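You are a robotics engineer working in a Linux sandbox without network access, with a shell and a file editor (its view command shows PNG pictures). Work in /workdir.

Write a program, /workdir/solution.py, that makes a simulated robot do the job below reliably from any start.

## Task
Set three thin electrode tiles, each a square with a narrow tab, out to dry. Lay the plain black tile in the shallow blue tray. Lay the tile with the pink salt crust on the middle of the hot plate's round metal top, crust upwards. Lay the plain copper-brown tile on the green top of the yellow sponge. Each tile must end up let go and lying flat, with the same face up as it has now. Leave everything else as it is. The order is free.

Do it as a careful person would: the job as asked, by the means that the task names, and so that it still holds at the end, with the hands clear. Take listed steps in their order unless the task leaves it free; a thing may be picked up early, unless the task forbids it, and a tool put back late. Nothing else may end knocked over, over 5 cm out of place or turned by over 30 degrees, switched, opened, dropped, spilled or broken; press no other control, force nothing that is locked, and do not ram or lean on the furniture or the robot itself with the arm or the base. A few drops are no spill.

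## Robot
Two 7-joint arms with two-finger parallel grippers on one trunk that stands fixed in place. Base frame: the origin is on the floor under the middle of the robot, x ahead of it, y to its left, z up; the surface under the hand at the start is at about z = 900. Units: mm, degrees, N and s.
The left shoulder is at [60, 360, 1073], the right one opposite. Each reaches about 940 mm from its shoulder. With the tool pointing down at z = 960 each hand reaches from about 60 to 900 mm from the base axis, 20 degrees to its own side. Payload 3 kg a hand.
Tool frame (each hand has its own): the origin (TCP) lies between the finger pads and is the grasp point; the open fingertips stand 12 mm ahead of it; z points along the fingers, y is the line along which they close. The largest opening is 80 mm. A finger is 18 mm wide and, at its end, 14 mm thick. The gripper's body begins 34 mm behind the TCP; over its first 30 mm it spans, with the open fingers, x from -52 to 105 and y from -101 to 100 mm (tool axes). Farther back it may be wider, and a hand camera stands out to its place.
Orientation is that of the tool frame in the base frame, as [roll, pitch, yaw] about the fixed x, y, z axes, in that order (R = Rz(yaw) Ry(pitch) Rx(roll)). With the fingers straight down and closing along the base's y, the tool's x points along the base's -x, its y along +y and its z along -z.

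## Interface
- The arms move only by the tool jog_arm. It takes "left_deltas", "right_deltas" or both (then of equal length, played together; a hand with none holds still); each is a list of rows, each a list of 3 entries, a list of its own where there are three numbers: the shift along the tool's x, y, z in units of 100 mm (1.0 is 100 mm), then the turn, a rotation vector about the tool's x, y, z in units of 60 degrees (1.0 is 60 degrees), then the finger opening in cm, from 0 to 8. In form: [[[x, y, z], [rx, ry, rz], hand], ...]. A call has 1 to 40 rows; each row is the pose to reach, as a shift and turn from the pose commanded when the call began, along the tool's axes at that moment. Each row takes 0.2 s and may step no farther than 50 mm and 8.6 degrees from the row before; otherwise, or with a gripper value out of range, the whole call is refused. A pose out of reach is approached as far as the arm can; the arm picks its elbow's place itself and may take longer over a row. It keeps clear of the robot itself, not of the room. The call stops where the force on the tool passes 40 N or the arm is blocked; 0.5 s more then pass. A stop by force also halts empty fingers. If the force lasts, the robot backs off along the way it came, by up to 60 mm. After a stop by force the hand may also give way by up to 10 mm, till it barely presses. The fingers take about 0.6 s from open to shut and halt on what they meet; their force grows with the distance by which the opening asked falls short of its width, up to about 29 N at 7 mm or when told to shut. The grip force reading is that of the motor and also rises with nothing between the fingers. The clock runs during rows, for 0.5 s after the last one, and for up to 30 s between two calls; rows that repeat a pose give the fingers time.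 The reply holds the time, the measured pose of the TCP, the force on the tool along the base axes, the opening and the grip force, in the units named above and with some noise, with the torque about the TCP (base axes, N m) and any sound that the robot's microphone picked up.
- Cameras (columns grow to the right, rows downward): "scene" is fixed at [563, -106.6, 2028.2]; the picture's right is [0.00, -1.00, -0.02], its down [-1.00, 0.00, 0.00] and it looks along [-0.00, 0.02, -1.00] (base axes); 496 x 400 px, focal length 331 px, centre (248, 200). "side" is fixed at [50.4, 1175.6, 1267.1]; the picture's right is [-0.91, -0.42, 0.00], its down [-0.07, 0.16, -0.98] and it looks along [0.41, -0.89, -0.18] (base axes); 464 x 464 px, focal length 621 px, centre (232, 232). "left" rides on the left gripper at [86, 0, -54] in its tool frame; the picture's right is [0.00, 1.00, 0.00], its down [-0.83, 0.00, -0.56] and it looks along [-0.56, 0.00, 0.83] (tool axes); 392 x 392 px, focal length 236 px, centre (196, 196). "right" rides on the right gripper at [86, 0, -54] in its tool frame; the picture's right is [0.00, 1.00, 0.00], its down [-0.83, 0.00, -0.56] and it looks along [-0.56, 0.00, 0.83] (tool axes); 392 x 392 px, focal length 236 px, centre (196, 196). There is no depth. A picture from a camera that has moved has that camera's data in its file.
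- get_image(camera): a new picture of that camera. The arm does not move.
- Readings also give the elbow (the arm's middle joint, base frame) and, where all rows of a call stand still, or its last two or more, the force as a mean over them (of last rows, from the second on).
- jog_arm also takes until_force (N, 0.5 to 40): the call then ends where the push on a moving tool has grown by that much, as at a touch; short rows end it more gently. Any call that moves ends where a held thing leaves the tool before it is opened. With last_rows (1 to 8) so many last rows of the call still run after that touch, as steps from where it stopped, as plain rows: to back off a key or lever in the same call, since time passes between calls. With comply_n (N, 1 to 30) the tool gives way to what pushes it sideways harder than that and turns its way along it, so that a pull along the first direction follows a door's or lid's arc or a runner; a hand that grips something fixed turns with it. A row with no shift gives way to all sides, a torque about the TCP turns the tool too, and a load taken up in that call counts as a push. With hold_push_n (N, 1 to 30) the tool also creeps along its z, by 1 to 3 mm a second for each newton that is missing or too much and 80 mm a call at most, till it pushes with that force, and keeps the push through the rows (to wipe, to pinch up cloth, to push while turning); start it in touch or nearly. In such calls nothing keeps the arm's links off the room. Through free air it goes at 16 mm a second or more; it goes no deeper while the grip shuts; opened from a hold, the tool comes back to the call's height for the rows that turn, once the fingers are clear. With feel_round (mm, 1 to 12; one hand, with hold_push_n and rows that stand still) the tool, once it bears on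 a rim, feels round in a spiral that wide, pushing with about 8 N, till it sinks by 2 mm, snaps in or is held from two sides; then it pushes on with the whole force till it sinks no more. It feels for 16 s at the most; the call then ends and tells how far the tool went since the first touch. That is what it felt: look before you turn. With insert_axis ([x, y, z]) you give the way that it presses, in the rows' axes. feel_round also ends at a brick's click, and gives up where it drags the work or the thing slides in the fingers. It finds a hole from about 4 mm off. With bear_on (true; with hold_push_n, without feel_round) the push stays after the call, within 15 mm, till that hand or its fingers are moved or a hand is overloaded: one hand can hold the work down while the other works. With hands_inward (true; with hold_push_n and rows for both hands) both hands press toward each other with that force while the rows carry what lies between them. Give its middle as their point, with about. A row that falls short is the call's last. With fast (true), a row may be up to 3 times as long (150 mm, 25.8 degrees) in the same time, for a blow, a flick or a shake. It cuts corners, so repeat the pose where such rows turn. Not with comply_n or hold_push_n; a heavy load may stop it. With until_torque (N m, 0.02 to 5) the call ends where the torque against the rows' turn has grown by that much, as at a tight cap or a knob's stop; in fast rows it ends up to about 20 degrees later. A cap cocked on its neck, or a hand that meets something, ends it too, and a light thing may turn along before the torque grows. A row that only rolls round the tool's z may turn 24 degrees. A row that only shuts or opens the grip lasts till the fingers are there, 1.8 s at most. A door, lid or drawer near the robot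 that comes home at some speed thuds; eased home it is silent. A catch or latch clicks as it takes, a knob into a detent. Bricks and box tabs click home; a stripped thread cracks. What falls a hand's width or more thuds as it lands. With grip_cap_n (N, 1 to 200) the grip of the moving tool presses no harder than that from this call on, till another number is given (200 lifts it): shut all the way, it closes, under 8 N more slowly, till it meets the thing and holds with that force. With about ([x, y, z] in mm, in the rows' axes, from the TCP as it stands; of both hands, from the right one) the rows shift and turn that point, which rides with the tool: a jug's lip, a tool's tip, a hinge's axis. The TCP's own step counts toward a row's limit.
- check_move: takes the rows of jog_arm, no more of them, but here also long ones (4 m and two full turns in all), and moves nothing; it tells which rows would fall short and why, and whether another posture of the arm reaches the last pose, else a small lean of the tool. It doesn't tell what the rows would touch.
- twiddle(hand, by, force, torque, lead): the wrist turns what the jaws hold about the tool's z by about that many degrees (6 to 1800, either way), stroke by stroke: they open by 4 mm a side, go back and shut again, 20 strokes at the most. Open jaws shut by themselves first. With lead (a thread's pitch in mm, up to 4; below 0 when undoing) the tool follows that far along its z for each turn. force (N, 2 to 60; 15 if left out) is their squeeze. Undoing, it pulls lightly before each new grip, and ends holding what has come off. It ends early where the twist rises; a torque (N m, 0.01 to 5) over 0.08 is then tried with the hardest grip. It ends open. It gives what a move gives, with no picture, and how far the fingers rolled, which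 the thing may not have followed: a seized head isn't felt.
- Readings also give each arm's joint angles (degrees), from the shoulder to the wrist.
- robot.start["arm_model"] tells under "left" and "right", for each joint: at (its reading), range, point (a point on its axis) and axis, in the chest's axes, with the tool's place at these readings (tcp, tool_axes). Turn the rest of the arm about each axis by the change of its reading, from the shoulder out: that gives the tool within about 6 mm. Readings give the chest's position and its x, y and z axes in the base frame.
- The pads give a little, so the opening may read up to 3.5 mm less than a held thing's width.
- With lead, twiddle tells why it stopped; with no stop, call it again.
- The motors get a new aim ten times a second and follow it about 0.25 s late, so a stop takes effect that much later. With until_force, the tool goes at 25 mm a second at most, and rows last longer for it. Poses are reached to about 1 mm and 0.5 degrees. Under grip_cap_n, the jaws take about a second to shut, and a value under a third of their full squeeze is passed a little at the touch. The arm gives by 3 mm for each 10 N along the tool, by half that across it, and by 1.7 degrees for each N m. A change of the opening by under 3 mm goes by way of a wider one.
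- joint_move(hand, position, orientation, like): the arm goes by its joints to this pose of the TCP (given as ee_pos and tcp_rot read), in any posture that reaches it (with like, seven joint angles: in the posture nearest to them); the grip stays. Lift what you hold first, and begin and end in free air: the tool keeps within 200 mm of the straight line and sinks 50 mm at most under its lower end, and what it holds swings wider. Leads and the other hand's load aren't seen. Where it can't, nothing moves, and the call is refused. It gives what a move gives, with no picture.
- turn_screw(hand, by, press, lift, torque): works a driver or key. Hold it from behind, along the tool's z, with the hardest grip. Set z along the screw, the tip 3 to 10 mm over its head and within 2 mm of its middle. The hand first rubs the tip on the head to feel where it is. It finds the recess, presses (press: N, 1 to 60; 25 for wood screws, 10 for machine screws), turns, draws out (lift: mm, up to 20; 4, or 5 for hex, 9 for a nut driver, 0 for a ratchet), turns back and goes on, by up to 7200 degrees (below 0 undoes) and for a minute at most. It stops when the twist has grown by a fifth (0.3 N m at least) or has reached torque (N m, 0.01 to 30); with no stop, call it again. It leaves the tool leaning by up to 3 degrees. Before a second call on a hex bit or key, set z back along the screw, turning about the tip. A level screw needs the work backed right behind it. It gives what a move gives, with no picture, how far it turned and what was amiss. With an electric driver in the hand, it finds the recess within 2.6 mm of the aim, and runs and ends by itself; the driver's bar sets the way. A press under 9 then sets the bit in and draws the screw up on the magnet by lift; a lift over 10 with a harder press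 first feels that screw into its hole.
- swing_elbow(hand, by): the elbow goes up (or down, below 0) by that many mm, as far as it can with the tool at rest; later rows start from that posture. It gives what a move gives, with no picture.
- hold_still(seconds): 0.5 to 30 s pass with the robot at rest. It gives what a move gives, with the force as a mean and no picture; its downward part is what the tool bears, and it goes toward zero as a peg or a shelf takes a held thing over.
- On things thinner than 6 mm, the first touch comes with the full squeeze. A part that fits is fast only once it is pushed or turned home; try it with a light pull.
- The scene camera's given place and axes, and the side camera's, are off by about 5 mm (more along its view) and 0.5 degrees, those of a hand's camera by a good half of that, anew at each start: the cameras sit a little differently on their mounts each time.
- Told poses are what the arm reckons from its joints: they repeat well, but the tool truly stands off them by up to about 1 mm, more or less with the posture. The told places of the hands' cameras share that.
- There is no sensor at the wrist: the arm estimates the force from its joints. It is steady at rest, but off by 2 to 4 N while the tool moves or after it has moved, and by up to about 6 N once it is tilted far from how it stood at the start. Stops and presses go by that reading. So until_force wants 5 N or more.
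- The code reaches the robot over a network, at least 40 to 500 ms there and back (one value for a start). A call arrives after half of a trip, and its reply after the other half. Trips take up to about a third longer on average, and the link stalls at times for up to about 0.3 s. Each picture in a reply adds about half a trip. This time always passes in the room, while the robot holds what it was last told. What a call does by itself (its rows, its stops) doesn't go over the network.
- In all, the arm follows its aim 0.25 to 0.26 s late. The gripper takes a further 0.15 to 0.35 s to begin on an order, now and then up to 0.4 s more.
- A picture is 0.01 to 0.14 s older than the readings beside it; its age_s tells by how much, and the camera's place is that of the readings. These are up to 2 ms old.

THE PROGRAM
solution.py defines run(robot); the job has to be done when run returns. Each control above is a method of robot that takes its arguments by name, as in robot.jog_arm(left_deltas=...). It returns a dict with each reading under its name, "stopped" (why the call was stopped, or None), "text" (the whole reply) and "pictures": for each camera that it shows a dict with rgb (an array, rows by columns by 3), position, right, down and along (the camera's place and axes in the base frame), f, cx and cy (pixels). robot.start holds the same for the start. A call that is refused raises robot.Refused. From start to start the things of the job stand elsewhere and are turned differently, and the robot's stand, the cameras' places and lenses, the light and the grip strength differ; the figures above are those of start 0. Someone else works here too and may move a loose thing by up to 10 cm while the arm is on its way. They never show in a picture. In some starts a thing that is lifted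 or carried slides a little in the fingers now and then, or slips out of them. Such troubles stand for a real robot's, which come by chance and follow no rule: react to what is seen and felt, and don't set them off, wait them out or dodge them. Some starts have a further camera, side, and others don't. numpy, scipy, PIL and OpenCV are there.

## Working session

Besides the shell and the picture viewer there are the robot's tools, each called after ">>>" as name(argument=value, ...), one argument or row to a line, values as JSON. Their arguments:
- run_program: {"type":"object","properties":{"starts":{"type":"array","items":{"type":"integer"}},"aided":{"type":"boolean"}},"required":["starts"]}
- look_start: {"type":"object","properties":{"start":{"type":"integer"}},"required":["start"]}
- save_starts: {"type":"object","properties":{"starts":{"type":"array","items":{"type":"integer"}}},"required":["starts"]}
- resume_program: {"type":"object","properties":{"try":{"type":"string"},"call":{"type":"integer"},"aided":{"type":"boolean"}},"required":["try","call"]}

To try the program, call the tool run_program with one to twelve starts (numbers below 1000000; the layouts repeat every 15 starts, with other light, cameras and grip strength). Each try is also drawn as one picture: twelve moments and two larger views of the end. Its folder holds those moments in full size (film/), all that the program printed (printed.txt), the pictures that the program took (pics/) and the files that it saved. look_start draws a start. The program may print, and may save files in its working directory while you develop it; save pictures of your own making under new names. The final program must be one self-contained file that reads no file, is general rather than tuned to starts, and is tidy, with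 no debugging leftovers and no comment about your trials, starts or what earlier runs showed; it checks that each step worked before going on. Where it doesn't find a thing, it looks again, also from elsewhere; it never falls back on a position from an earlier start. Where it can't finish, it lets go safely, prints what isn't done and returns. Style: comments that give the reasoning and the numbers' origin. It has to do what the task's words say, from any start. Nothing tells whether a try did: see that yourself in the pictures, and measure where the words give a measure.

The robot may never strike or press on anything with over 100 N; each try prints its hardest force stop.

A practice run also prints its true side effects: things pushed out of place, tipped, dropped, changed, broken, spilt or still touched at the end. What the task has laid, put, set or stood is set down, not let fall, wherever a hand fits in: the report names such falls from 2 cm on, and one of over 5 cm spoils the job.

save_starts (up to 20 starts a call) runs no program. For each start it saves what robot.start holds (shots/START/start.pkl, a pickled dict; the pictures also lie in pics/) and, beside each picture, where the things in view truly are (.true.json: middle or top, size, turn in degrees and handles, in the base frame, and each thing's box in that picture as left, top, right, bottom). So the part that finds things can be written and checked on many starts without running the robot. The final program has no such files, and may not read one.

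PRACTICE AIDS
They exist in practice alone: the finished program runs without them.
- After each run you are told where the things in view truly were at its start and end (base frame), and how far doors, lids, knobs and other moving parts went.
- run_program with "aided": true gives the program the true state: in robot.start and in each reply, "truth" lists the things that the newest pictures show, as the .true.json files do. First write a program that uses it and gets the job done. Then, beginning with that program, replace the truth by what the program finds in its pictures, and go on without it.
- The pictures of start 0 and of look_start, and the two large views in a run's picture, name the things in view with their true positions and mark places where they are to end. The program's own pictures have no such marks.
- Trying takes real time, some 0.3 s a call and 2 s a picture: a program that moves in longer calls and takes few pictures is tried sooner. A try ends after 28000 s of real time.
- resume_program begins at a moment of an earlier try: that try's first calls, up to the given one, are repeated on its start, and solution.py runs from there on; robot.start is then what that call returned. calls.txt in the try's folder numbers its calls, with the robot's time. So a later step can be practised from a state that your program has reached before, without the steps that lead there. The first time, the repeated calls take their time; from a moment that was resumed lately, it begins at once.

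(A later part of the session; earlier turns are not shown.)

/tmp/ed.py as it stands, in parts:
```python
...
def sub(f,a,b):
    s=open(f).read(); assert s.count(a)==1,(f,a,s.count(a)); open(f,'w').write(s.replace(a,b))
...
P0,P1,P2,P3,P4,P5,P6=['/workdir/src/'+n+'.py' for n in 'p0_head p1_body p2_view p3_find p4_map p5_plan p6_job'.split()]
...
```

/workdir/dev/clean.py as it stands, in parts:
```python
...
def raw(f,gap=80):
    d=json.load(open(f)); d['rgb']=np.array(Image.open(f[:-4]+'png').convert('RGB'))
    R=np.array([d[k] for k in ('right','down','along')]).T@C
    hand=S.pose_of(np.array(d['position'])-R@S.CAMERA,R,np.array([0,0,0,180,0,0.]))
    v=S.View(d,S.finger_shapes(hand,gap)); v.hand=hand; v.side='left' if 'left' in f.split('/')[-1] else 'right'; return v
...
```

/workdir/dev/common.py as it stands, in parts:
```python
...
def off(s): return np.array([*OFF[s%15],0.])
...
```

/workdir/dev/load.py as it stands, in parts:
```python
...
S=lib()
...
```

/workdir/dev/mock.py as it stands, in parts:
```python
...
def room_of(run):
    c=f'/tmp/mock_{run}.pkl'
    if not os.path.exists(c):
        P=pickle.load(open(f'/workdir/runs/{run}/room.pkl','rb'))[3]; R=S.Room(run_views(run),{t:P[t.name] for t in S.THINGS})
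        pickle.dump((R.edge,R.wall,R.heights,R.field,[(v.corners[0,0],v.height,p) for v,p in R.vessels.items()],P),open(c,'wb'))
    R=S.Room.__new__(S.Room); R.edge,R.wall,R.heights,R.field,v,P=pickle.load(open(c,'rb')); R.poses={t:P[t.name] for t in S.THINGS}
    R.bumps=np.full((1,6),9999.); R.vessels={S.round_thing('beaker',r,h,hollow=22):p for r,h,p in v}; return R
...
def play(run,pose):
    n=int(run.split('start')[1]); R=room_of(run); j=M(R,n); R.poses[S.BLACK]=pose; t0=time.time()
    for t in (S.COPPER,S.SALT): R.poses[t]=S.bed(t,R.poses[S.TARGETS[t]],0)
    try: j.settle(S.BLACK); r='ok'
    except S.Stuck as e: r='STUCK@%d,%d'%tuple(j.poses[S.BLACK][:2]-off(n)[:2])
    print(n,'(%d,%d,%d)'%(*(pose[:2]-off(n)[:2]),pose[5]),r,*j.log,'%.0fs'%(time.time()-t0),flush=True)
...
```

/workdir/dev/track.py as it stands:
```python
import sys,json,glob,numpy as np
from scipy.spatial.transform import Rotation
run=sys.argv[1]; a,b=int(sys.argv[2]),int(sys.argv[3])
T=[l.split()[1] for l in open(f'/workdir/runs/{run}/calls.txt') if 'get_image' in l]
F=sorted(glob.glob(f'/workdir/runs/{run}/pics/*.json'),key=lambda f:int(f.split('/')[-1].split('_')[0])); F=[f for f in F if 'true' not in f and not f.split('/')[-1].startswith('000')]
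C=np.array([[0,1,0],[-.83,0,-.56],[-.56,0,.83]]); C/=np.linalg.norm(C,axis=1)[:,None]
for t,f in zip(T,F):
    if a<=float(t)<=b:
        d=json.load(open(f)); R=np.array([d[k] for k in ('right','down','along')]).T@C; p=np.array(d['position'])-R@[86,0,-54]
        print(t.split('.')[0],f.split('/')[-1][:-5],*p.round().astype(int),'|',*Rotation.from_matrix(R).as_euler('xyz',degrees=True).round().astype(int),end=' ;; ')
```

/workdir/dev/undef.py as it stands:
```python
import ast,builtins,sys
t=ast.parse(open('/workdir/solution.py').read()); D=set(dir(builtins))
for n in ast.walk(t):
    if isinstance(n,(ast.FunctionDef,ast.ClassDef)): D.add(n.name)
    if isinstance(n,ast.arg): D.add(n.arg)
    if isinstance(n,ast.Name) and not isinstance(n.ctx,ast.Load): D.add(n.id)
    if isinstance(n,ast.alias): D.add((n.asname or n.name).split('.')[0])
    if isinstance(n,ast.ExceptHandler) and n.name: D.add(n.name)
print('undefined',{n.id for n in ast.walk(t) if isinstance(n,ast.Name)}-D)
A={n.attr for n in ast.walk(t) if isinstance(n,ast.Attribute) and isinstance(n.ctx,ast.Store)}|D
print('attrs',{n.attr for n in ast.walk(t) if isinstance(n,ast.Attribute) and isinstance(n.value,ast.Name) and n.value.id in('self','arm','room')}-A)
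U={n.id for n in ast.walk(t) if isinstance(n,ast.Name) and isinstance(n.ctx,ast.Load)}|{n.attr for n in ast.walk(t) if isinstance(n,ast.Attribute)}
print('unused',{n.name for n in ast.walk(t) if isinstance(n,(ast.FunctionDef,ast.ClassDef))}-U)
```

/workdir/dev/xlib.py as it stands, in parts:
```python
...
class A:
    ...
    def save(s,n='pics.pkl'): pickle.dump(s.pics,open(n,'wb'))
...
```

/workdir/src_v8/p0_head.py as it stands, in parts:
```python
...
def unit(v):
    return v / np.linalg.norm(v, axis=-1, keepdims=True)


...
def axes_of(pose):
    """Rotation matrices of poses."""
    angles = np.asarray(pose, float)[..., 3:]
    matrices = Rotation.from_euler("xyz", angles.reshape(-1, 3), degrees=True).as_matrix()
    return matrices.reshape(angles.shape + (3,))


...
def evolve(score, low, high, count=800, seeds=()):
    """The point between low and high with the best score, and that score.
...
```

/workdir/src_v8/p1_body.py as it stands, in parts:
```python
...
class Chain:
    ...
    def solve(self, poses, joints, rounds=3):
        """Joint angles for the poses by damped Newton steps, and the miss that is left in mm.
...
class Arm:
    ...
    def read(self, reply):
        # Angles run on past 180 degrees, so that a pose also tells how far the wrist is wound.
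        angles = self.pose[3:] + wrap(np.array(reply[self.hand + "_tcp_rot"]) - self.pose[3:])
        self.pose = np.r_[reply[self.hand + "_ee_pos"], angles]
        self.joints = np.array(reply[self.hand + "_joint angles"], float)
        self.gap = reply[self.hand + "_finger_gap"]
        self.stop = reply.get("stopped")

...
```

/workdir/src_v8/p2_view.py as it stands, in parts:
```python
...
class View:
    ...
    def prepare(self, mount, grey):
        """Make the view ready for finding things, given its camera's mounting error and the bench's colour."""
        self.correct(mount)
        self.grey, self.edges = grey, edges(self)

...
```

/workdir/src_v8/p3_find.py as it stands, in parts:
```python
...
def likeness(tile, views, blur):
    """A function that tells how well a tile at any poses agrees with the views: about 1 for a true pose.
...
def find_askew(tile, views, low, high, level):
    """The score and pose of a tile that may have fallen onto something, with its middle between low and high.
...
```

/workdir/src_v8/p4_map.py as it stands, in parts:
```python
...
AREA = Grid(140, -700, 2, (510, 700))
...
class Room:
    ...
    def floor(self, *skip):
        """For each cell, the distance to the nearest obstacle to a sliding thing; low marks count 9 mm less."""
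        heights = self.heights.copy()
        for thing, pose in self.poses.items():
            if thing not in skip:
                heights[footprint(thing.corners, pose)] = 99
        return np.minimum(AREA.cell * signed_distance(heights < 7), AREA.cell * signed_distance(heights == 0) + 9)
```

View /tmp/low1.png

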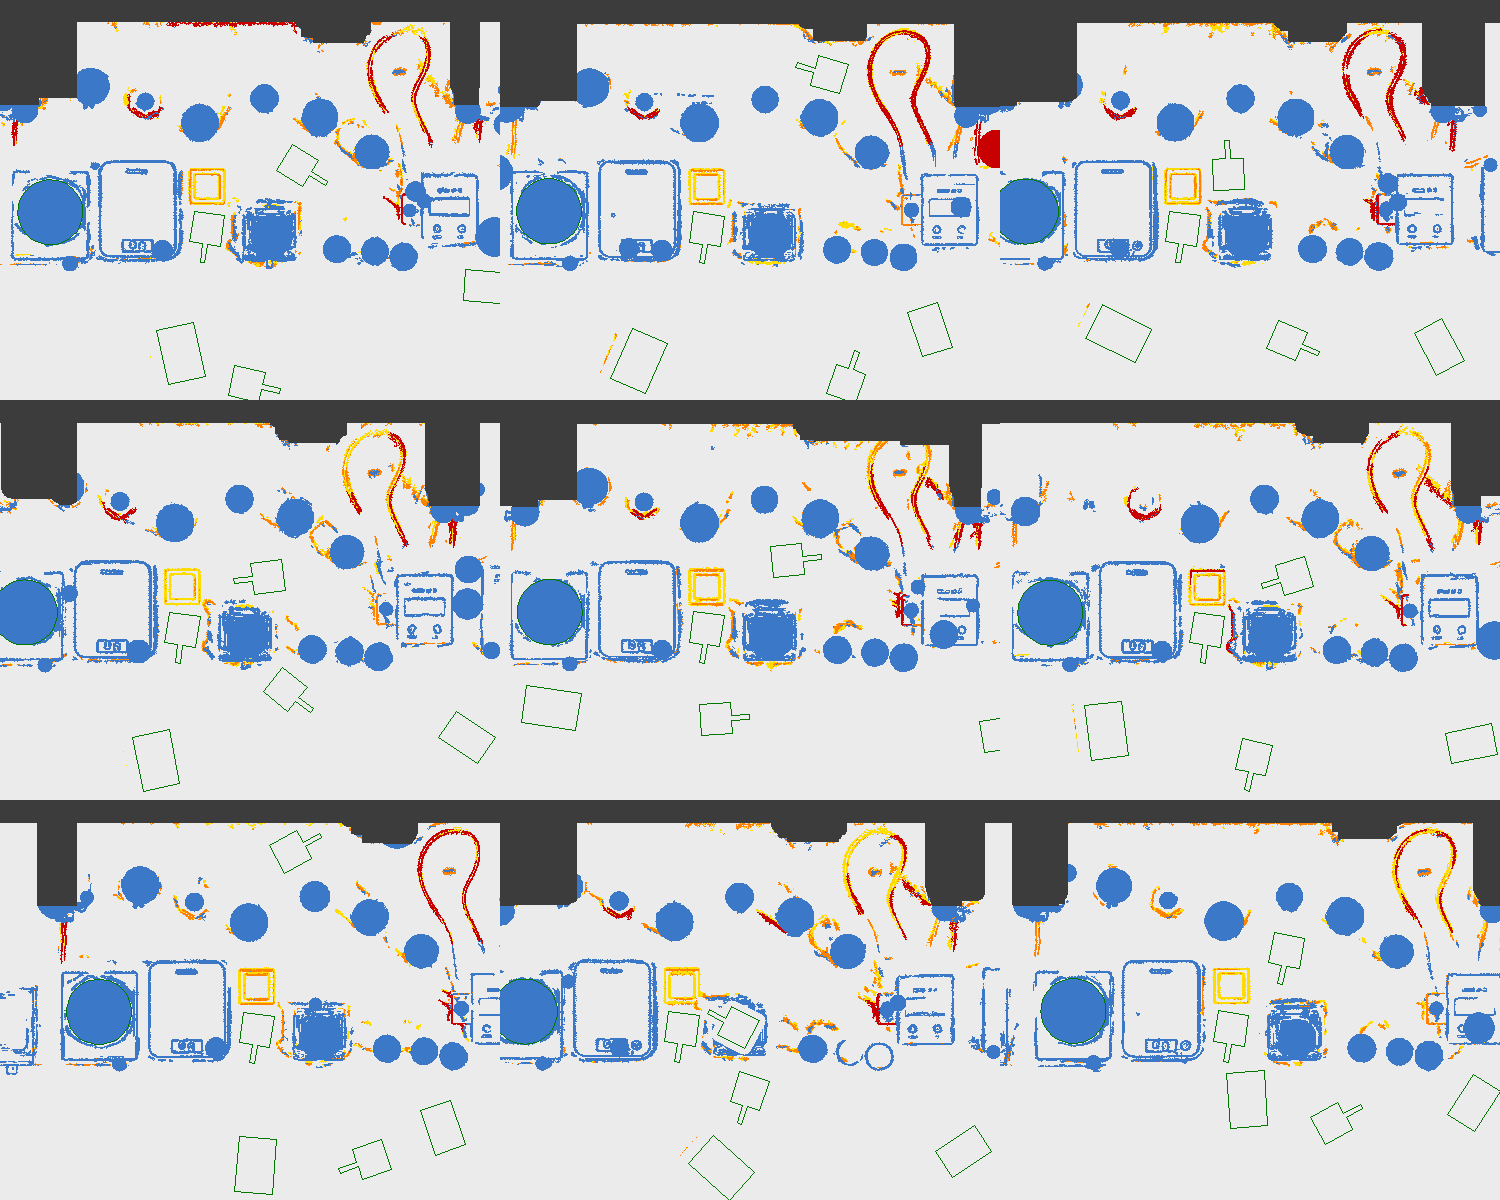

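View /tmp/low2.png

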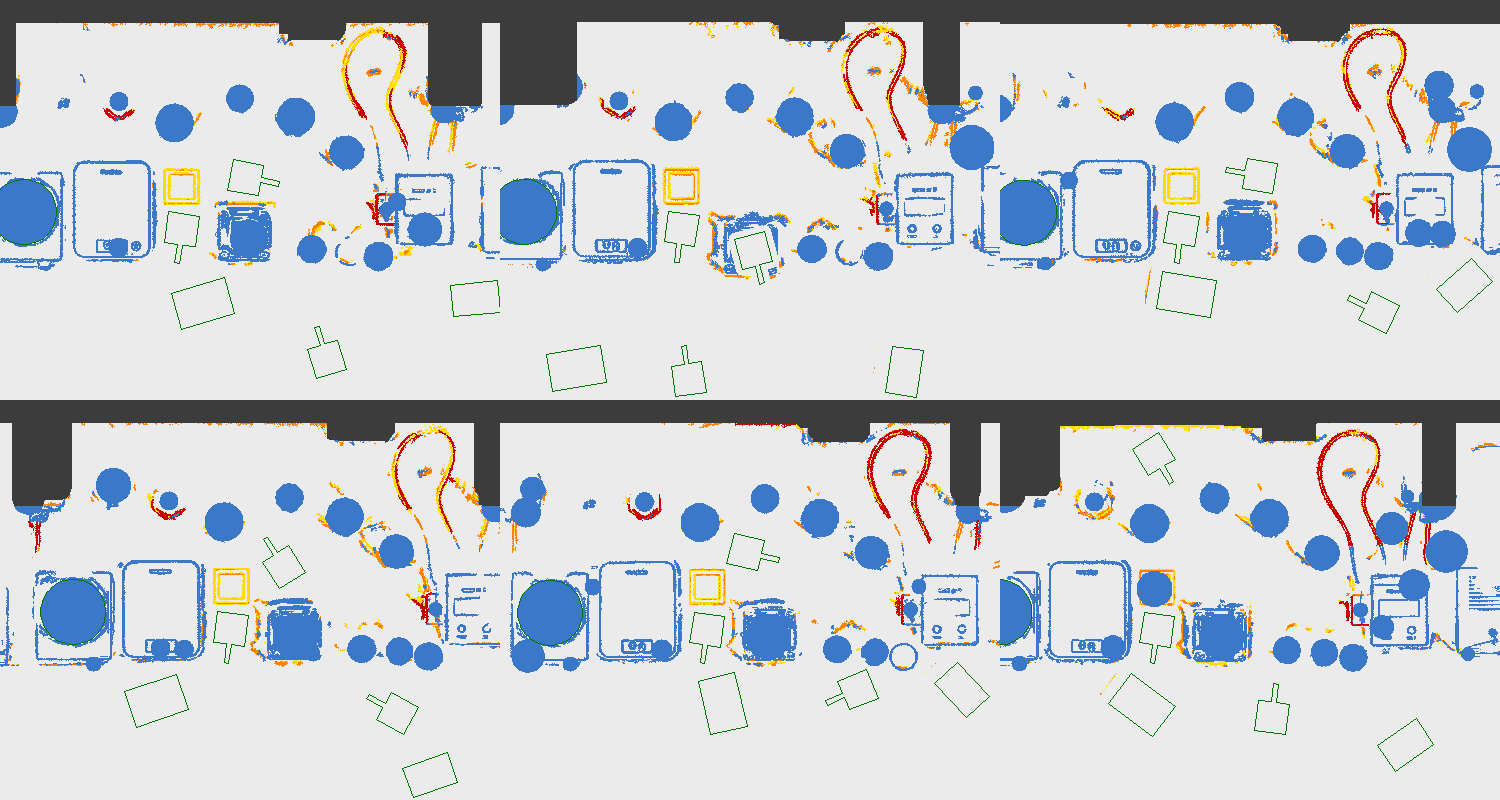

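```bash
cd /workdir; python dev/track.py 033_start91 1780 2040 | tr ';' '\n' | grep -v '^ *$' | tr '\n' ';'; echo; awk '$2>1860 && $2<1990' runs/033_start91/calls.txt | awk '{printf "%s:%s:%s ",$1,$2,substr($4,1,3)}'; sed -n 100,262p src/p3_find.py
```

```text
1783 798_left 633 386 1079 | -172 25 -2 ; 1828 805_right 774 -333 955 | 171 29 90 ; 1831 808_right 734 -332 1005 | -160 12 94 ; 1838 811_right 561 -439 1080 | 158 22 179 ; 1846 814_right 683 -420 1055 | -159 6 -46 ; 1849 817_right 687 -390 1066 | -171 2 -65 ; 1853 820_right 727 -313 1057 | 163 -7 -35 ; 1857 823_right 668 -258 1048 | -172 -42 -87 ; 1864 826_right 754 -260 1038 | 157 22 18 ; 1875 830_right 554 -467 1083 | 156 24 -175 ; 1878 833_right 509 -260 1120 | -162 23 180 ; 1896 841_right 807 -367 953 | 171 29 90 ; 1898 844_right 751 -349 1008 | -168 18 92 ; 1903 847_right 696 -424 1056 | 160 -8 144 ; 1907 850_right 574 -523 1111 | 159 24 -166 ; 1912 854_right 688 -431 1065 | 169 9 -159 ; 1916 857_right 505 -275 1177 | 172 23 143 ; 1920 860_right 698 -381 1066 | 170 -5 111 ; 1922 863_right 743 -292 1039 | -157 16 124 ; 1932 867_right 692 -453 1081 | -158 -2 -51 ; 1935 870_right 745 -319 1057 | 164 -25 -62 ; 1945 873_right 733 -363 944 | 180 -23 -111 ; 1970 886_right 562 -30 996 | 179 -26 -156 ; 1973 889_right 468 -52 1000 | -170 25 -150 ; 1978 892_right 505 -3 1001 | -165 23 137 ; 1982 895_right 474 25 1043 | -170 22 137 ; 1984 898_right 511 -62 1070 | 176 -9 163 ; 1988 901_right 421 -20 1034 | -160 22 -161 ; 1992 904_right 603 -55 1053 | -157 -32 128 ; 1998 907_right 438 -128 1049 | 164 23 -160 ; 2004 910_right 583 -121 1032 | 160 25 -78 ; 2022 916_left 276 476 1150 | -180 -30 180 ; 2024 918_left 277 346 1150 | 180 -30 -180 ; 2025 920_left 276 216 1151 | -180 -30 180 ; 2027 922_left 277 86 1151 | -180 -30 180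 ; 2029 924_left 397 87 1150 | 180 -25 -110 ; 2034 926_left 397 216 1150 | 180 -25 110 ; 2038 928_left 396 347 1149 | 180 -25 -110 ;
769:1864.5:jog 770:1864.5:get 771:1865.0:che 772:1870.3:jog 773:1875.5:jog 774:1875.5:get 775:1875.7:che 776:1878.9:jog 777:1878.9:get 778:1883.1:che 779:1888.2:jog 780:1889.2:jog 781:1892.6:jog 782:1893.3:jog 783:1894.7:jog 784:1896.0:jog 785:1896.1:get 786:1896.8:che 787:1898.6:jog 788:1898.6:get 789:1898.9:che 790:1903.2:jog 791:1903.3:get 792:1903.5:che 793:1907.6:jog 794:1907.7:get 795:1909.7:che 796:1912.0:jog 797:1912.1:get 798:1912.3:che 799:1916.4:jog 800:1916.5:get 801:1916.9:che 802:1920.1:jog 803:1920.1:get 804:1920.3:che 805:1922.5:jog 806:1922.5:get 807:1923.0:che 808:1927.8:jog 809:1932.3:jog 810:1932.3:get 811:1932.7:che 812:1935.8:jog 813:1935.9:get 814:1941.6:che 815:1945.2:jog 816:1945.2:get 817:1946.3:jog 818:1949.7:jog 819:1953.4:jog 820:1955.1:jog 821:1956.2:jog 822:1958.7:che 823:1963.5:jog 824:1964.8:jog 825:1966.8:jog 826:1968.3:jog 827:1968.6:che 828:1970.7:jog 829:1970.8:get 830:1970.9:che 831:1973.3:jog 832:1973.3:get 833:1973.5:che 834:1978.0:jog 835:1978.1:get 836:1979.8:che 837:1982.2:jog 838:1982.2:get 839:1982.4:che 840:1984.5:jog 841:1984.6:get 842:1984.7:che 843:1988.7:jog 844:1988.7:get 845:1988.9:che     """Per pixel: the level edges (two layers), whether it has the thing's colour, and whether it is clear."""
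    colour, lines = colours(view, thing) * view.clear, view.edges[..., :2]
    # A shadow, or the sponge's yellow foot, has the same outline as the top, so only edges near the hue count.
    if thing.hue:
        lines = lines * cv2.dilate(colour, np.ones((7, 7)))[..., None]
    return np.float32(np.dstack([lines, colour, view.clear]))


def search(thing, views, grid, top, expected):
    """The best match of the thing's outline and colour in a level plane: its score and pose.

    All views are laid into the plane of the thing's top. Edges at that height then fall together and others don't.
    """
    total = np.zeros((*grid.shape, 4), np.float32)
    for view in views:
        total += view.onto(evidence(view, thing), grid, top)
    # The addition to the count plays down places that few views show.
    mean = total[..., :3] / (total[..., 3:] + 0.15 * len(views) ** 0.5)
    # A 48 mm patch fits inside each thing; 60 % of it in the right colour is enough, as the crust is patchy.
    tint = np.minimum(1, cv2.blur(mean[..., 2], (round(48 / grid.cell),) * 2) / 0.6)
    lines = cv2.GaussianBlur(mean[..., :2], (0, 0), 0.6)
    # No outline reaches farther than 72 mm from its origin.
    half = int(72 / grid.cell)

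    def mean_along(image, points, weights):
        kernel = np.zeros((2 * half + 1,) * 2, np.float32)
        cells = np.round([points.real / grid.cell, points.imag / grid.cell]).astype(int) + half
        np.add.at(kernel, tuple(cells), weights)
        return cv2.filter2D(image, -1, kernel / len(points), borderType=cv2.BORDER_CONSTANT)

    best = 0, None
    # Steps of 4 degrees leave the tab's end 2.4 mm off at most, which refine takes up.
    for yaw in range(0, thing.period, 4):
        points, normals = (thing.outline[:, ::2] + 1j * thing.outline[:, 1::2]).T * np.exp(1j * np.radians(yaw))
        score = tint * (mean_along(lines[..., 0], points, (normals ** 2).real)
                        + mean_along(lines[..., 1], points, (normals ** 2).imag))
        # In a single view that the fingers partly cover, a match near the expected pose is given the edge.
        if expected is not None and abs(wrap(yaw - expected[5], thing.period)) < 12:
            apart = ((grid.places() - expected[:2]) ** 2).sum(-1)
            score *= 1 + 0.45 * np.exp(-apart / 30 ** 2) + 0.15 * np.exp(-apart / 10 ** 2)
        if score.max() > best[0]:
            i, j = np.unravel_index(score.argmax(), score.shape)
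            best = score.max(), flat(grid.x + i * grid.cell, grid.y + j * grid.cell, top, yaw)
    return best


def trace(thing, view, pose, reach):
    """Edges within reach of the outline: its points and normals there, their rays, and how many points show."""
    points, normals = thing.outline[:, :2], thing.outline[:, 2:]
    offsets = np.arange(-reach - 2, reach + 2.1, 0.25)
    eye = (view.position - pose[:3]) @ axes_of(pose)
    # On the sides that face the camera, the outer edge is the foot and not the top.
    foot = ((eye[:2] - points) * normals).sum(1) / eye[2] > thing.taper / thing.height
    marks = np.c_[points - thing.taper * foot[:, None] * normals, -min(thing.height, thing.flank) * foot]
    probes = marks[:, None] + offsets[:, None] * np.pad(normals, ((0, 0), (0, 1)))[:, None]
    pixels = view.project(placed(probes, pose))
    profile = np.log(sample(view.rgb.astype(np.float32), pixels) + 12)
    pixel_size = np.linalg.norm(eye) / view.lens[0, 0]
    slope = ndimage.gaussian_filter1d(profile, max(2, 2.5 * pixel_size), 1, 1)
    # A hue must fade outwards; without one, any change of colour will do.
    slope = -slope @ thing.hue if thing.hue else np.linalg.norm(slope, axis=-1)
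    peak = (slope * np.exp(-(offsets / (1.3 * reach)) ** 2)).argmax(1)
    index = np.arange(len(points))
    seen = sample(view.clear, pixels).min(1) > 0
    # An edge is a change of at least 2.5 % a mm, or a pixel where that is larger: more than the grain makes.
    good = seen & (np.abs(offsets[peak]) < reach) & (slope[index, peak] * 4 * max(1, pixel_size) > 0.025)
    return marks[good], normals[good], view.rays(pixels[index, peak][good]), seen.sum()


def refine(thing, views, pose, free=(0, 1, 5)):
    """Fit the free entries of the pose to the edges; gives it and the share of the outline met within 1 mm."""
    pose, free = pose.copy(), list(free)

    def misses(values, traces):
        pose[free] = values
        axes, gaps = axes_of(pose), []
        for view, (marks, normals, rays, _) in zip(views, traces):
            eye, rays = (view.position - pose[:3]) @ axes, rays @ axes
            hits = eye[:2] + rays[:, :2] * ((marks[:, 2] - eye[2]) / rays[:, 2])[:, None]
            gaps.append(((hits - marks[:, :2]) * normals).sum(1))
        return np.concatenate(gaps)

    # The reach narrows as the fit closes in. Coloured flanks can lead the search astray, but a hue has only one edge,
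    # so that may be looked for from farther off.
    for reach in (12, 5, 3, 2) if thing.hue else (5, 3, 2):
        traces = [trace(thing, view, pose, reach) for view in views]
        first, share = pose[free], 0
        if sum(len(t[0]) for t in traces) >= 12:
            # A weak pull to the first guess keeps the fit from drifting along two parallel sides.
            fit = least_squares(lambda values: np.r_[misses(values, traces), 0.2 * (values - first)], first,
                                loss="cauchy", f_scale=reach / 5)
            share = np.sum(np.abs(misses(fit.x, traces)) < 1) / sum(t[3] for t in traces)
    return pose, share


def find(thing, views, grid, tops, least=0.3, expected=None):
    """The thing's pose, its top lying in one of these levels; None where the views don't show it.

    A thing in plain sight scores 0.5 or more, and nearly all of its outline is met; clutter seldom gets half of
    both.
    """
    if not views:
        return None
    score, pose = max((search(thing, views, grid, top, expected) for top in tops), key=lambda match: match[0])
    if score < least:
        return None
    pose, share = refine(thing, views, pose)
    return pose if share > 0.5 else None


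def likeness(tile, views, blur):
    """A function that tells how well a tile at any poses agrees with the views: about 1 for a true pose.

    It asks for edges along the outline, the tile's colour inside and none of it 8 mm outside.
    """
    layers = [cv2.GaussianBlur(evidence(view, tile), (0, 0), blur) for view in views]
    rim, outwards = np.pad(tile.outline[::2].reshape(-1, 2, 2), ((0, 0), (0, 0), (0, 1))).swapaxes(0, 1)
    face = [*product((-22, 0, 22), (-22, 0, 22), [0]), (45, 0, 0), (60, 0, 0)]
    probes = np.r_[rim, face, (rim + 8 * outwards)[::3]]

    def score(poses):
        points, total = np.float32(placed(probes, poses)), 0
        along = np.float32(placed(np.cross(outwards, [0, 0, 1]), poses) - poses[:, None, :3])
        for view, layer in zip(views, layers):
            values = sample(layer, view.project(points))
            normal = np.cross(points[:, :len(rim)] - np.float32(view.position), along)
            angle = 2 * np.arctan2(normal[..., 1], normal[..., 0])
            values[:, :len(rim), 2] = values[:, :len(rim), 0] * np.cos(angle) + values[:, :len(rim), 1] * np.sin(angle)
            total = total + values[..., 2:]
        means = total[..., 0] / (total[..., 1] + 0.15 * len(views) ** 0.5)
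        lines, tint, halo = (part.mean(1) for part in np.split(means, [len(rim), len(rim) + len(face)], 1))
        sunk = np.maximum(0, BENCH - 1 - points[:, :len(rim), 2].min(1))
        return np.minimum(1, tint / 0.6) * (lines + 0.3 * (tint - halo) + 0.1) - sunk / 100

    return score


def find_askew(tile, views, low, high, level):
    """The score and pose of a tile that may have fallen onto something, with its middle between low and high.

    Height and tilt are left free, and the result competes with the level pose found before, if any. A freer fit
    always scores a little better by chance, so the plainer poses get a head start of 0.15 and 0.1.
    """
    coarse, fine = likeness(tile, views, 4), likeness(tile, views, 1)
    rivals = [] if level is None else [(fine(level[None])[0] + 0.15, level)]
    if rivals and rivals[0][0] > 1:
        return rivals[0]
    boxes = 2 * [(low, high)] + [(pose[:2] - 30, pose[:2] + 30) for _, pose in rivals]
    guesses = []
    for low, high in boxes:
        rough, _ = evolve(coarse, [*low, BENCH, -60, -60, -20], [*high, BENCH + 100, 60, 60, 380], 6000)
        # The blurred score finds the square, but can't tell on which side the tab is.
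        for turn in range(0, 360, 90):
            seed, span = compose(rough, flat(0, 0, 0, turn)), np.array([15, 15, 15, 25, 25, 20])
            guesses.append(evolve(fine, seed - span, seed + span, 900, [seed]))
    best = max(guesses, key=lambda guess: guess[1])[0]
    for seed, free, bonus in ((best, range(6), 0), (levelled(best), (0, 1, 2, 5), 0.1)):
        pose, share = refine(tile, views, seed, free)
        if share > 0.65:
            rivals.append((fine(pose[None])[0] + bonus, pose if leans(pose) else levelled(pose)))
    return max(rivals, key=lambda rival: rival[0], default=(0, None))
```

```bash
cd /workdir; python - <<'E'
from PIL import Image
import glob
n=['886','889','892','895','898','901','904','907','910']
im=Image.new('RGB',(392*3,392*3))
for i,k in enumerate(n): im.paste(Image.open(f'runs/033_start91/pics/{k}_right.png'),(392*(i%3),392*(i//3)))
im.save('/tmp/a.png')
E
cat > /tmp/t91.py <<'E'
import sys; sys.path.insert(0,'/workdir/dev')
from clean import *
cal=pickle.load(open('/tmp/cal_033_start91.pkl','rb'))
V=[raw(f'/workdir/runs/033_start91/pics/{k}_right.json') for k in (886,889,892,895,898,901,904,907,910)]
for v in V: v.prepare(*cal['right'])
# aim point = expected
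A=[(v.position,S.unit(S.axes_of(v.hand)@[-0.45,0,0.89])) for v in V]
M=sum(np.eye(3)-np.outer(d,d) for p,d in A); b=sum((np.eye(3)-np.outer(d,d))@p for p,d in A); e=np.linalg.solve(M,b); print('expected',e)
np.set_printoptions(precision=1)
for i in range(4):
    t=time.time(); print(S.find_askew(S.BLACK,V,e[:2]-150,e[:2]+150,None),time.time()-t)
for i in range(2):
    t=time.time(); print('narrow',S.find_askew(S.BLACK,V,np.array([520,-160]),np.array([580,-100]),None),time.time()-t)
E
python /tmp/t91.py
```

```text
expected [514. -51. 905.]
(0, None) 2.717538833618164
(np.float32(0.6551865), array([ 555.6, -149.5,  913.3,   -1.7,  -16. ,  477. ])) 2.8025877475738525
(0, None) 2.669639825820923
(np.float32(0.65946734), array([ 555.4, -150.2,  912.6,   -3.6,  -16.2,  116.3])) 2.679441452026367
narrow (np.float32(0.65845585), array([ 555.5, -150.3,  912.5,   -3.7,  -16.2,  116.3])) 2.5522124767303467
narrow (np.float32(0.6609303), array([ 555.4, -150.1,  912.7,   -3.5,  -16.1,  116.4])) 2.4979639053344727
```

View /tmp/a.png

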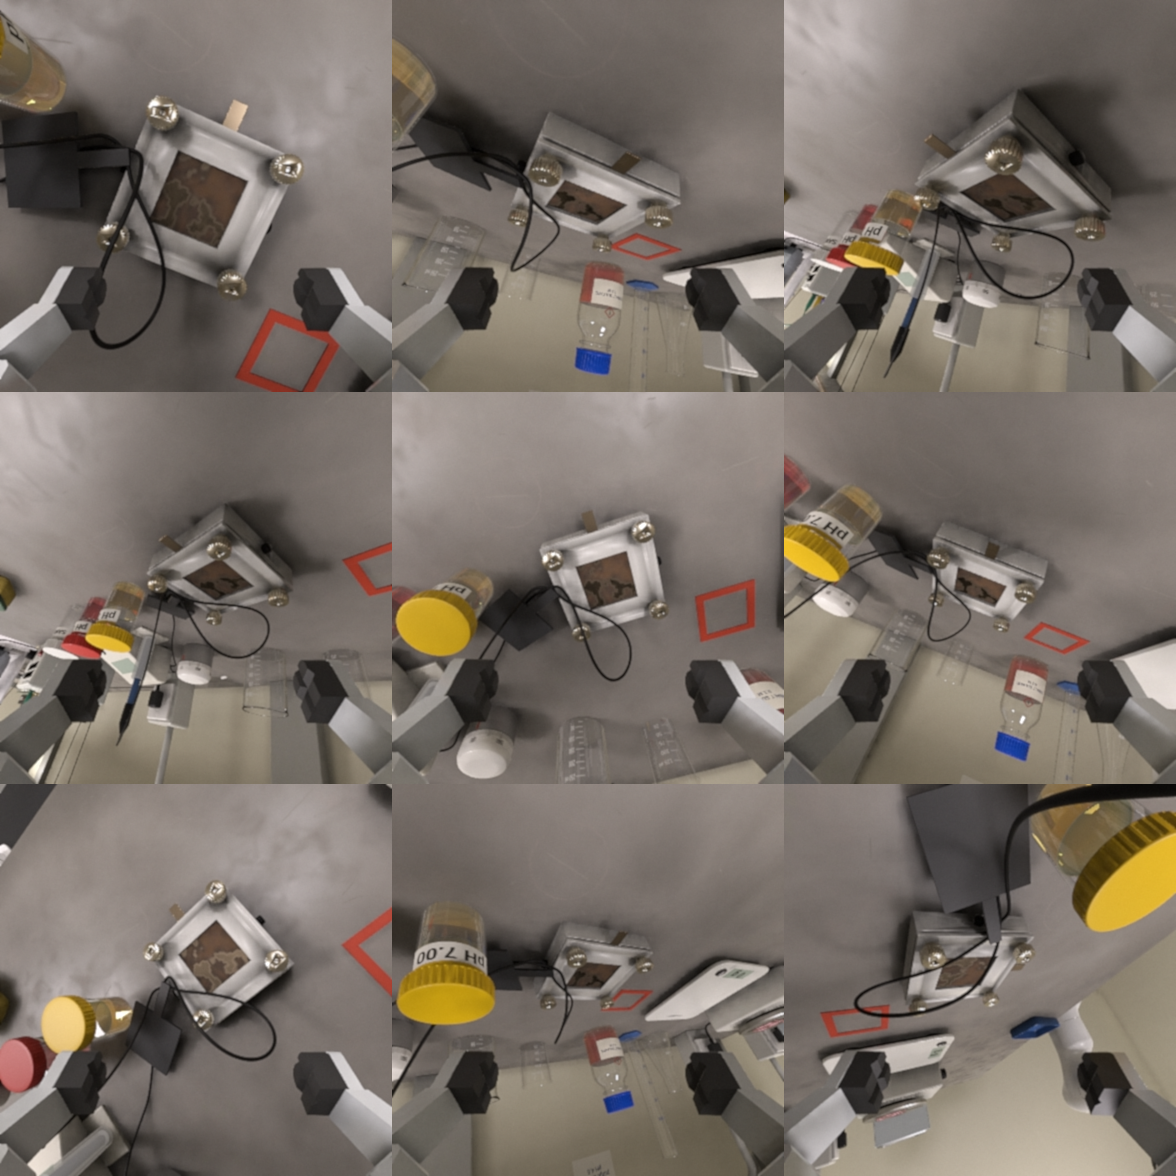

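```bash
cd /workdir; cat > /tmp/low2.py <<'E'
import sys,glob; sys.path.insert(0,'/workdir/dev')
from plib import *
for f in sorted(glob.glob('/workdir/runs/0[23]*/room.pkl'))[::2]:
    e,w,H,P=pickle.load(open(f,'rb')); H=np.float32(H); o=off(int(f.split('start')[1].split('/')[0]))
    lab,n=S.ndimage.label((H>0)&(H<7),np.ones((3,3))); out=[]
    for i,s in enumerate(S.ndimage.find_objects(lab)):
        a=(lab[s]==i+1).sum(); L=2*max(s[0].stop-s[0].start,s[1].stop-s[1].start); c=(np.argwhere(lab==i+1).mean(0)*2+[140,-700]-o[:2]) if a>200 or L>90 else None
        if c is not None and abs(c[1])<480: out.append('%d/%d@%d,%d'%(a,L,*c))
    print(f.split('/')[-2][4:],*out)
E
python /tmp/low2.py
```

```text
start31 267/108@741,-305 583/76@781,82 1447/236@994,-304
start36 207/96@746,-304 691/76@781,84 262/84@871,470 1082/244@1000,-302 214/86@1099,-45 355/142@1098,82
start42 258/88@725,-308 406/76@778,83 239/58@778,84 350/140@961,-339 226/66@926,207 389/150@997,-250
start32 151/94@698,36 649/78@782,83 1114/244@1009,-305
start37 688/78@781,84 1232/244@992,-312 224/76@933,217
start39 161/98@745,-63 756/80@780,84 1147/242@1004,-305
start45 731/80@782,84 352/182@963,-344 307/76@940,216 302/150@997,-251
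start32 158/94@696,36 252/72@739,-302 322/74@781,83 235/56@783,87 431/74@887,-433 1242/238@1009,-306 242/72@968,-385 113/106@1104,2
start37 325/78@741,-300 670/76@782,85 1305/240@1004,-308 218/76@932,218 224/66@973,-382
start45 706/78@781,84 459/180@959,-343 247/72@932,204 396/122@982,-249
start39 212/66@735,-301 392/78@777,85 308/58@779,84 1373/238@999,-305
start43 265/84@732,-307 300/76@781,85 250/56@782,85 1214/220@1005,-301 206/66@928,207
start59 632/76@783,84 1274/240@990,-304 197/148@1101,-35 213/144@1102,224
start3 623/76@780,84 880/240@990,-344 228/80@930,218 483/170@1005,-255
start13 237/70@741,-299 583/76@776,82 1263/222@1005,-303 212/68@929,205
start7 243/110@710,34 344/80@743,-301 726/78@783,84 1560/244@1000,-320 227/80@931,214
start2 211/68@724,-305 362/78@777,84 278/58@780,82 1274/228@1004,-305
start7 233/112@713,35 355/82@742,-301 733/78@783,83 1307/242@1006,-308 219/86@932,215 256/62@972,-381
start61 650/76@781,85 1453/238@993,-304
start66 225/96@734,-303 718/76@782,86 1088/236@999,-302
start13 267/74@737,-302 343/76@775,81 229/56@778,82 1283/226@1005,-303 213/80@928,209
start6 607/76@780,84 1224/224@1003,-300 322/110@1031,-33 145/174@1103,-47
start3 356/76@781,84 232/58@780,83 237/96@876,-192 1360/236@994,-315 236/80@928,216
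start9 250/66@732,-305 166/100@746,-53 384/76@778,86 268/58@782,85 1365/246@1001,-305 130/92@1103,-52
start12 395/114@758,-296 374/76@778,86 253/58@780,85 203/82@855,-192 740/218@1000,-344 232/78@932,221 507/170@1015,-256
start2 227/66@731,-303 651/76@777,83 1312/234@1002,-304
```

```bash
cd /workdir; cat /tmp/ed.py | head -30; cat dev/load.py; python - <<'E'
exec(open('/tmp/ed.py').read())
sub(P4,'''        """For each cell, the distance to the nearest obstacle to a sliding thing; low marks count 9 mm less."""
        heights = self.heights.copy()
''','''        """For each cell, the distance to the nearest obstacle to a sliding thing.

        A low mark may be just a shadow's edge, and counts 9 mm less. But one that is over 120 mm long is a cord,
        which would be dragged along; it is widened by a cell, or it could pass between the points of a rim.
        """
        heights = self.heights.copy()
        marks = ndimage.label((heights > 0) & (heights < 7), np.ones((3, 3)))[0]
        cords = [i for i, box in enumerate(ndimage.find_objects(marks), 1) if AREA.cell * max(marks[box].shape) > 120]
        heights[ndimage.binary_dilation(np.isin(marks, cords))] = 99
''')
sub(P3,'''    boxes = 2 * [(low, high)] +''','''    # Among clutter, a random search of the whole box hits on the tile only about every third time.
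    boxes = 6 * [(low, high)] +''')
E
cat > /tmp/t_hard.py <<'E'
import sys; sys.path.insert(0,'/workdir/dev')
from mock import *
for run in sys.argv[2:]:
    for i in range(int(sys.argv[1])):
        R=room_of(run); play(run,R.poses[S.BLACK].copy())
E
cat build.sh
```

```text
import re
def sub(f,a,b):
    s=open(f).read(); assert s.count(a)==1,(f,a,s.count(a)); open(f,'w').write(s.replace(a,b))
def fn(f,name,new,indent='    '):
    s=open(f).read(); m=re.search(r'^%sdef %s\(.*?(?=^%s(?:def|#|class|@|[A-Z]) ?|^\S|\Z)'%(indent,name,indent),s,re.S|re.M) if indent else re.search(r'^def %s\(.*?\n(?=\n\n\S|\Z)'%name,s,re.S|re.M)
    tail=m.group(0)[len(m.group(0).rstrip('\n')):]
    open(f,'w').write(s[:m.start()]+new.strip('\n')+tail+s[m.end():])
P0,P1,P2,P3,P4,P5,P6=['/workdir/src/'+n+'.py' for n in 'p0_head p1_body p2_view p3_find p4_map p5_plan p6_job'.split()]
import textwrap
def _wrapped(text,first,rest):
    out=[]
    for i,par in enumerate(text.strip().split('\n\n')):
        out+=([''] if i else [])+textwrap.wrap(' '.join(par.split()),117,initial_indent=rest if i else first,subsequent_indent=rest)
    return out
def doc(f,name,text):
    L=open(f).read().split('\n'); k=[i for i,l in enumerate(L) if re.match(r'\s*(def|class) %s\b'%name,l)]; assert len(k)==1,(name,k); i=k[0]
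    ind=' '*(len(L[i])-len(L[i].lstrip())+4)
    if L[i+1].strip().startswith('"""'):
        j=i+1
        while not (L[j].rstrip().endswith('"""') and (j>i+1 or len(L[j].strip())>3)): j+=1
        del L[i+1:j+1]
    D=_wrapped(text,ind+'"""',ind)
    if len(D)==1: D[0]+='"""'
    else: D.append(ind+'"""')
    if L[i].startswith('class') and L[i+1].strip().startswith('def'): D.append('')
    L[i+1:i+1]=D; open(f,'w').write('\n'.join(L))
def note(f,anchor,text):
    L=open(f).read().split('\n'); k=[i for i,l in enumerate(L) if anchor in l and not l.strip().startswith('#')]; assert len(k)==1,(anchor,k); i=k[0]
    ind=' '*(len(L[i])-len(L[i].lstrip()))+'# '
    L[i:i]=_wrapped(text,ind,ind); open(f,'w').write('\n'.join(L))
import sys,pickle,glob,time,numpy as np,cv2
sys.path.insert(0,'/workdir/dev')
from common import off,things,save
import types
def lib(*parts):
    m=types.ModuleType('S'); sys.modules['S']=m
    fs=sorted(glob.glob('/workdir/src/p*.py'))
    for f in fs: exec(compile(open(f).read(),f,'exec'),m.__dict__)
    return m
S=lib()
def survey(s,cal=True):
    f=sorted(glob.glob(f'/workdir/runs/*_start{s}/survey.pkl'))[-1]
    st,P=pickle.load(open(f,'rb')); V={h:[S.View(p[3],S.finger_shapes(p[1],p[2])) for p in P if p[0]==h] for h in S.HANDS}
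    if cal:
        import os
        c=f.replace('/workdir/runs/','/tmp/cal_').replace('/survey','')
        if os.path.exists(c): M=pickle.load(open(c,'rb'))
        else: M={h:S.calibrate(V[h]) for h in V}; pickle.dump(M,open(c,'wb'))
        for h in V:
            for v in V[h]: v.correct(M[h])
    for h in V:
        grey=np.median(np.concatenate([v.rgb[v.clear>0][::50] for v in V[h]]),0)
        for v in V[h]: v.grey=grey; v.edges=S.edges(v)
    return st,V['left']+V['right'],S.View([p for p in P if p[0]=='scene'][0][3])

def true_pose(T,th,s=None):
    n={S.BLACK:'graphite electrode',S.SALT:'salt-crusted titanium electrode',S.COPPER:'copper electrode',S.TRAY:'parts tray',S.SPONGE:'sponge',S.PLATE:'hot plate'}[th]
    t=T.get(n); 
    if th is S.PLATE: return S.flat(*(off(s)+[730,400,980]),0)
    c=np.array(t['centre'],float)
    if th is S.SPONGE: k=np.array(t['corners']); d=k[2]-k[1]; d2=k[1]-k[0]; d=max(d,d2,key=lambda d:np.hypot(*d[:2])); return S.flat(c[0],c[1],932,np.degrees(np.arctan2(d[1],d[0])))
    if th is S.TRAY: return S.flat(c[0],c[1],922,t['yaw'])
    y=t['yaw']-90; return S.flat(c[0]-18.5*np.cos(np.radians(y)),c[1]-18.5*np.sin(np.radians(y)),900+th.height,y)
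#!/bin/bash
cd /workdir/src; cat p*.py t_debug.py $1 > ../solution.py; python -m py_compile ../solution.py
```

```bash
cd /workdir; sed -i '/^np.set_printoptions(precision=1)/,$d' /tmp/t91.py; cat >> /tmp/t91.py <<'E'
np.set_printoptions(precision=0)
co=S.likeness(S.BLACK,V,4)
for i in range(10):
    r,s=S.evolve(co,[*(e[:2]-150),900,-60,-60,-20],[*(e[:2]+150),1000,60,60,380],6000); print('%.2f'%s,r)
for i in range(5):
    t=time.time(); print(S.find_askew(S.BLACK,V,e[:2]-150,e[:2]+150,None),time.time()-t)
E
(python /tmp/t91.py > /tmp/o1.txt 2>&1; python /tmp/t_hard.py 2 027_start61 027_start66 > /tmp/o2.txt 2>&1 &) ; timeout 500 python /tmp/t_hard.py 2 033_start91 032_start76 027_start74; cat /tmp/o1.txt /tmp/o2.txt
```

```text
91 (1006,-160,73) ok V18 ar7/5 ar8/8 ar18/18 ar18/19 ar25/24 pick62l/29 294s
expected [514. -51. 905.]
0.41 [539. -42. 922.  -8.  -3. 266.]
0.42 [ 640. -201.  927.   58.    1.  345.]
0.39 [ 632. -201.  938.  -26.  -45.  142.]
0.41 [540. -41. 921.  -7.  -3. 266.]
0.42 [ 638. -201.  928.   59.   -4.  -11.]
0.42 [540. -42. 922.  -8.  -1. 267.]
0.43 [ 556. -150.  912.   -7.  -15.  118.]
0.43 [ 555. -149.  913.   -5.  -16.  118.]
0.39 [ 655. -201.  922.   48.    0.  -20.]
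0.39 [ 654. -201.  923.   47.   -0.  340.]
(np.float32(0.6585419), array([ 555., -150.,  912.,   -4.,  -16.,  116.])) 7.519867658615112
(np.float32(0.65883625), array([ 556., -150.,  913.,   -4.,  -16.,  116.])) 7.404475450515747
(np.float32(0.657459), array([ 556., -150.,  912.,   -4.,  -16.,  116.])) 7.3659374713897705
(np.float32(0.6583709), array([ 555., -150.,  912.,   -4.,  -16.,  116.])) 7.398907661437988
(np.float32(0.6565171), array([ 556., -150.,  913.,   -2.,  -16.,  477.])) 7.31502103805542
61 (1003,-159,74) ok V20 ar9/8 ar9/9 ar14/14 ar17/16 ar9/11 pick62l/29 317s
```

```bash
cd /workdir; pkill -f t_hard.py; export OMP_NUM_THREADS=1 OPENBLAS_NUM_THREADS=1; (timeout 560 python /tmp/t_hard.py 1 027_start66 032_start76 > /tmp/o2.txt 2>&1 &) ; timeout 560 python /tmp/t_hard.py 1 027_start74 033_start91; sleep 15; cat /tmp/o2.txt
```

```text
74 (1046,91,212) ok V21 al3/6 al14/15 al25/27 al15/16 pick62l/28 183s
91 (1006,-160,73) ok V19 ar4/1 ar17/15 ar20/20 ar19/17 pick62l/29 219s
66 (1049,17,298) ok V26 ar15/15 ar25/25 pick62r/34 125s
76 (1005,-159,73) ok V18 ar13/11 ar9/8 ar6/4 ar14/13 al21/22 pick62r/30 268s
```

```bash
cd /workdir; ./build.sh; python dev/undef.py; cat src/p*.py > solution.py; python -m py_compile solution.py; awk 'length>120' solution.py | wc -l; md5sum solution.py; rm -rf src_v9; cp -r src src_v9; diff -r src_v8 src_v9
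```

```text
undefined set()
attrs set()
unused {'__getattr__'}
0
dd638f8cd63d8f7cbef56d45e2aeafad  solution.py
diff -r src_v8/p3_find.py src_v9/p3_find.py
247c247,248
<     boxes = 2 * [(low, high)] + [(pose[:2] - 30, pose[:2] + 30) for _, pose in rivals]
---
>     # Among clutter, a random search of the whole box hits on the tile only about every third time.
>     boxes = 6 * [(low, high)] + [(pose[:2] - 30, pose[:2] + 30) for _, pose in rivals]
diff -r src_v8/p4_map.py src_v9/p4_map.py
284c284,288
<         """For each cell, the distance to the nearest obstacle to a sliding thing; low marks count 9 mm less."""
---
>         """For each cell, the distance to the nearest obstacle to a sliding thing.
> 
>         A low mark may be just a shadow's edge, and counts 9 mm less. But one that is over 120 mm long is a cord,
>         which would be dragged along; it is widened by a cell, or it could pass between the points of a rim.
>         """
285a290,292
>         marks = ndimage.label((heights > 0) & (heights < 7), np.ones((3, 3)))[0]
>         cords = [i for i, box in enumerate(ndimage.find_objects(marks), 1) if AREA.cell * max(marks[box].shape) > 120]
>         heights[ndimage.binary_dilation(np.isin(marks, cords))] = 99
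```

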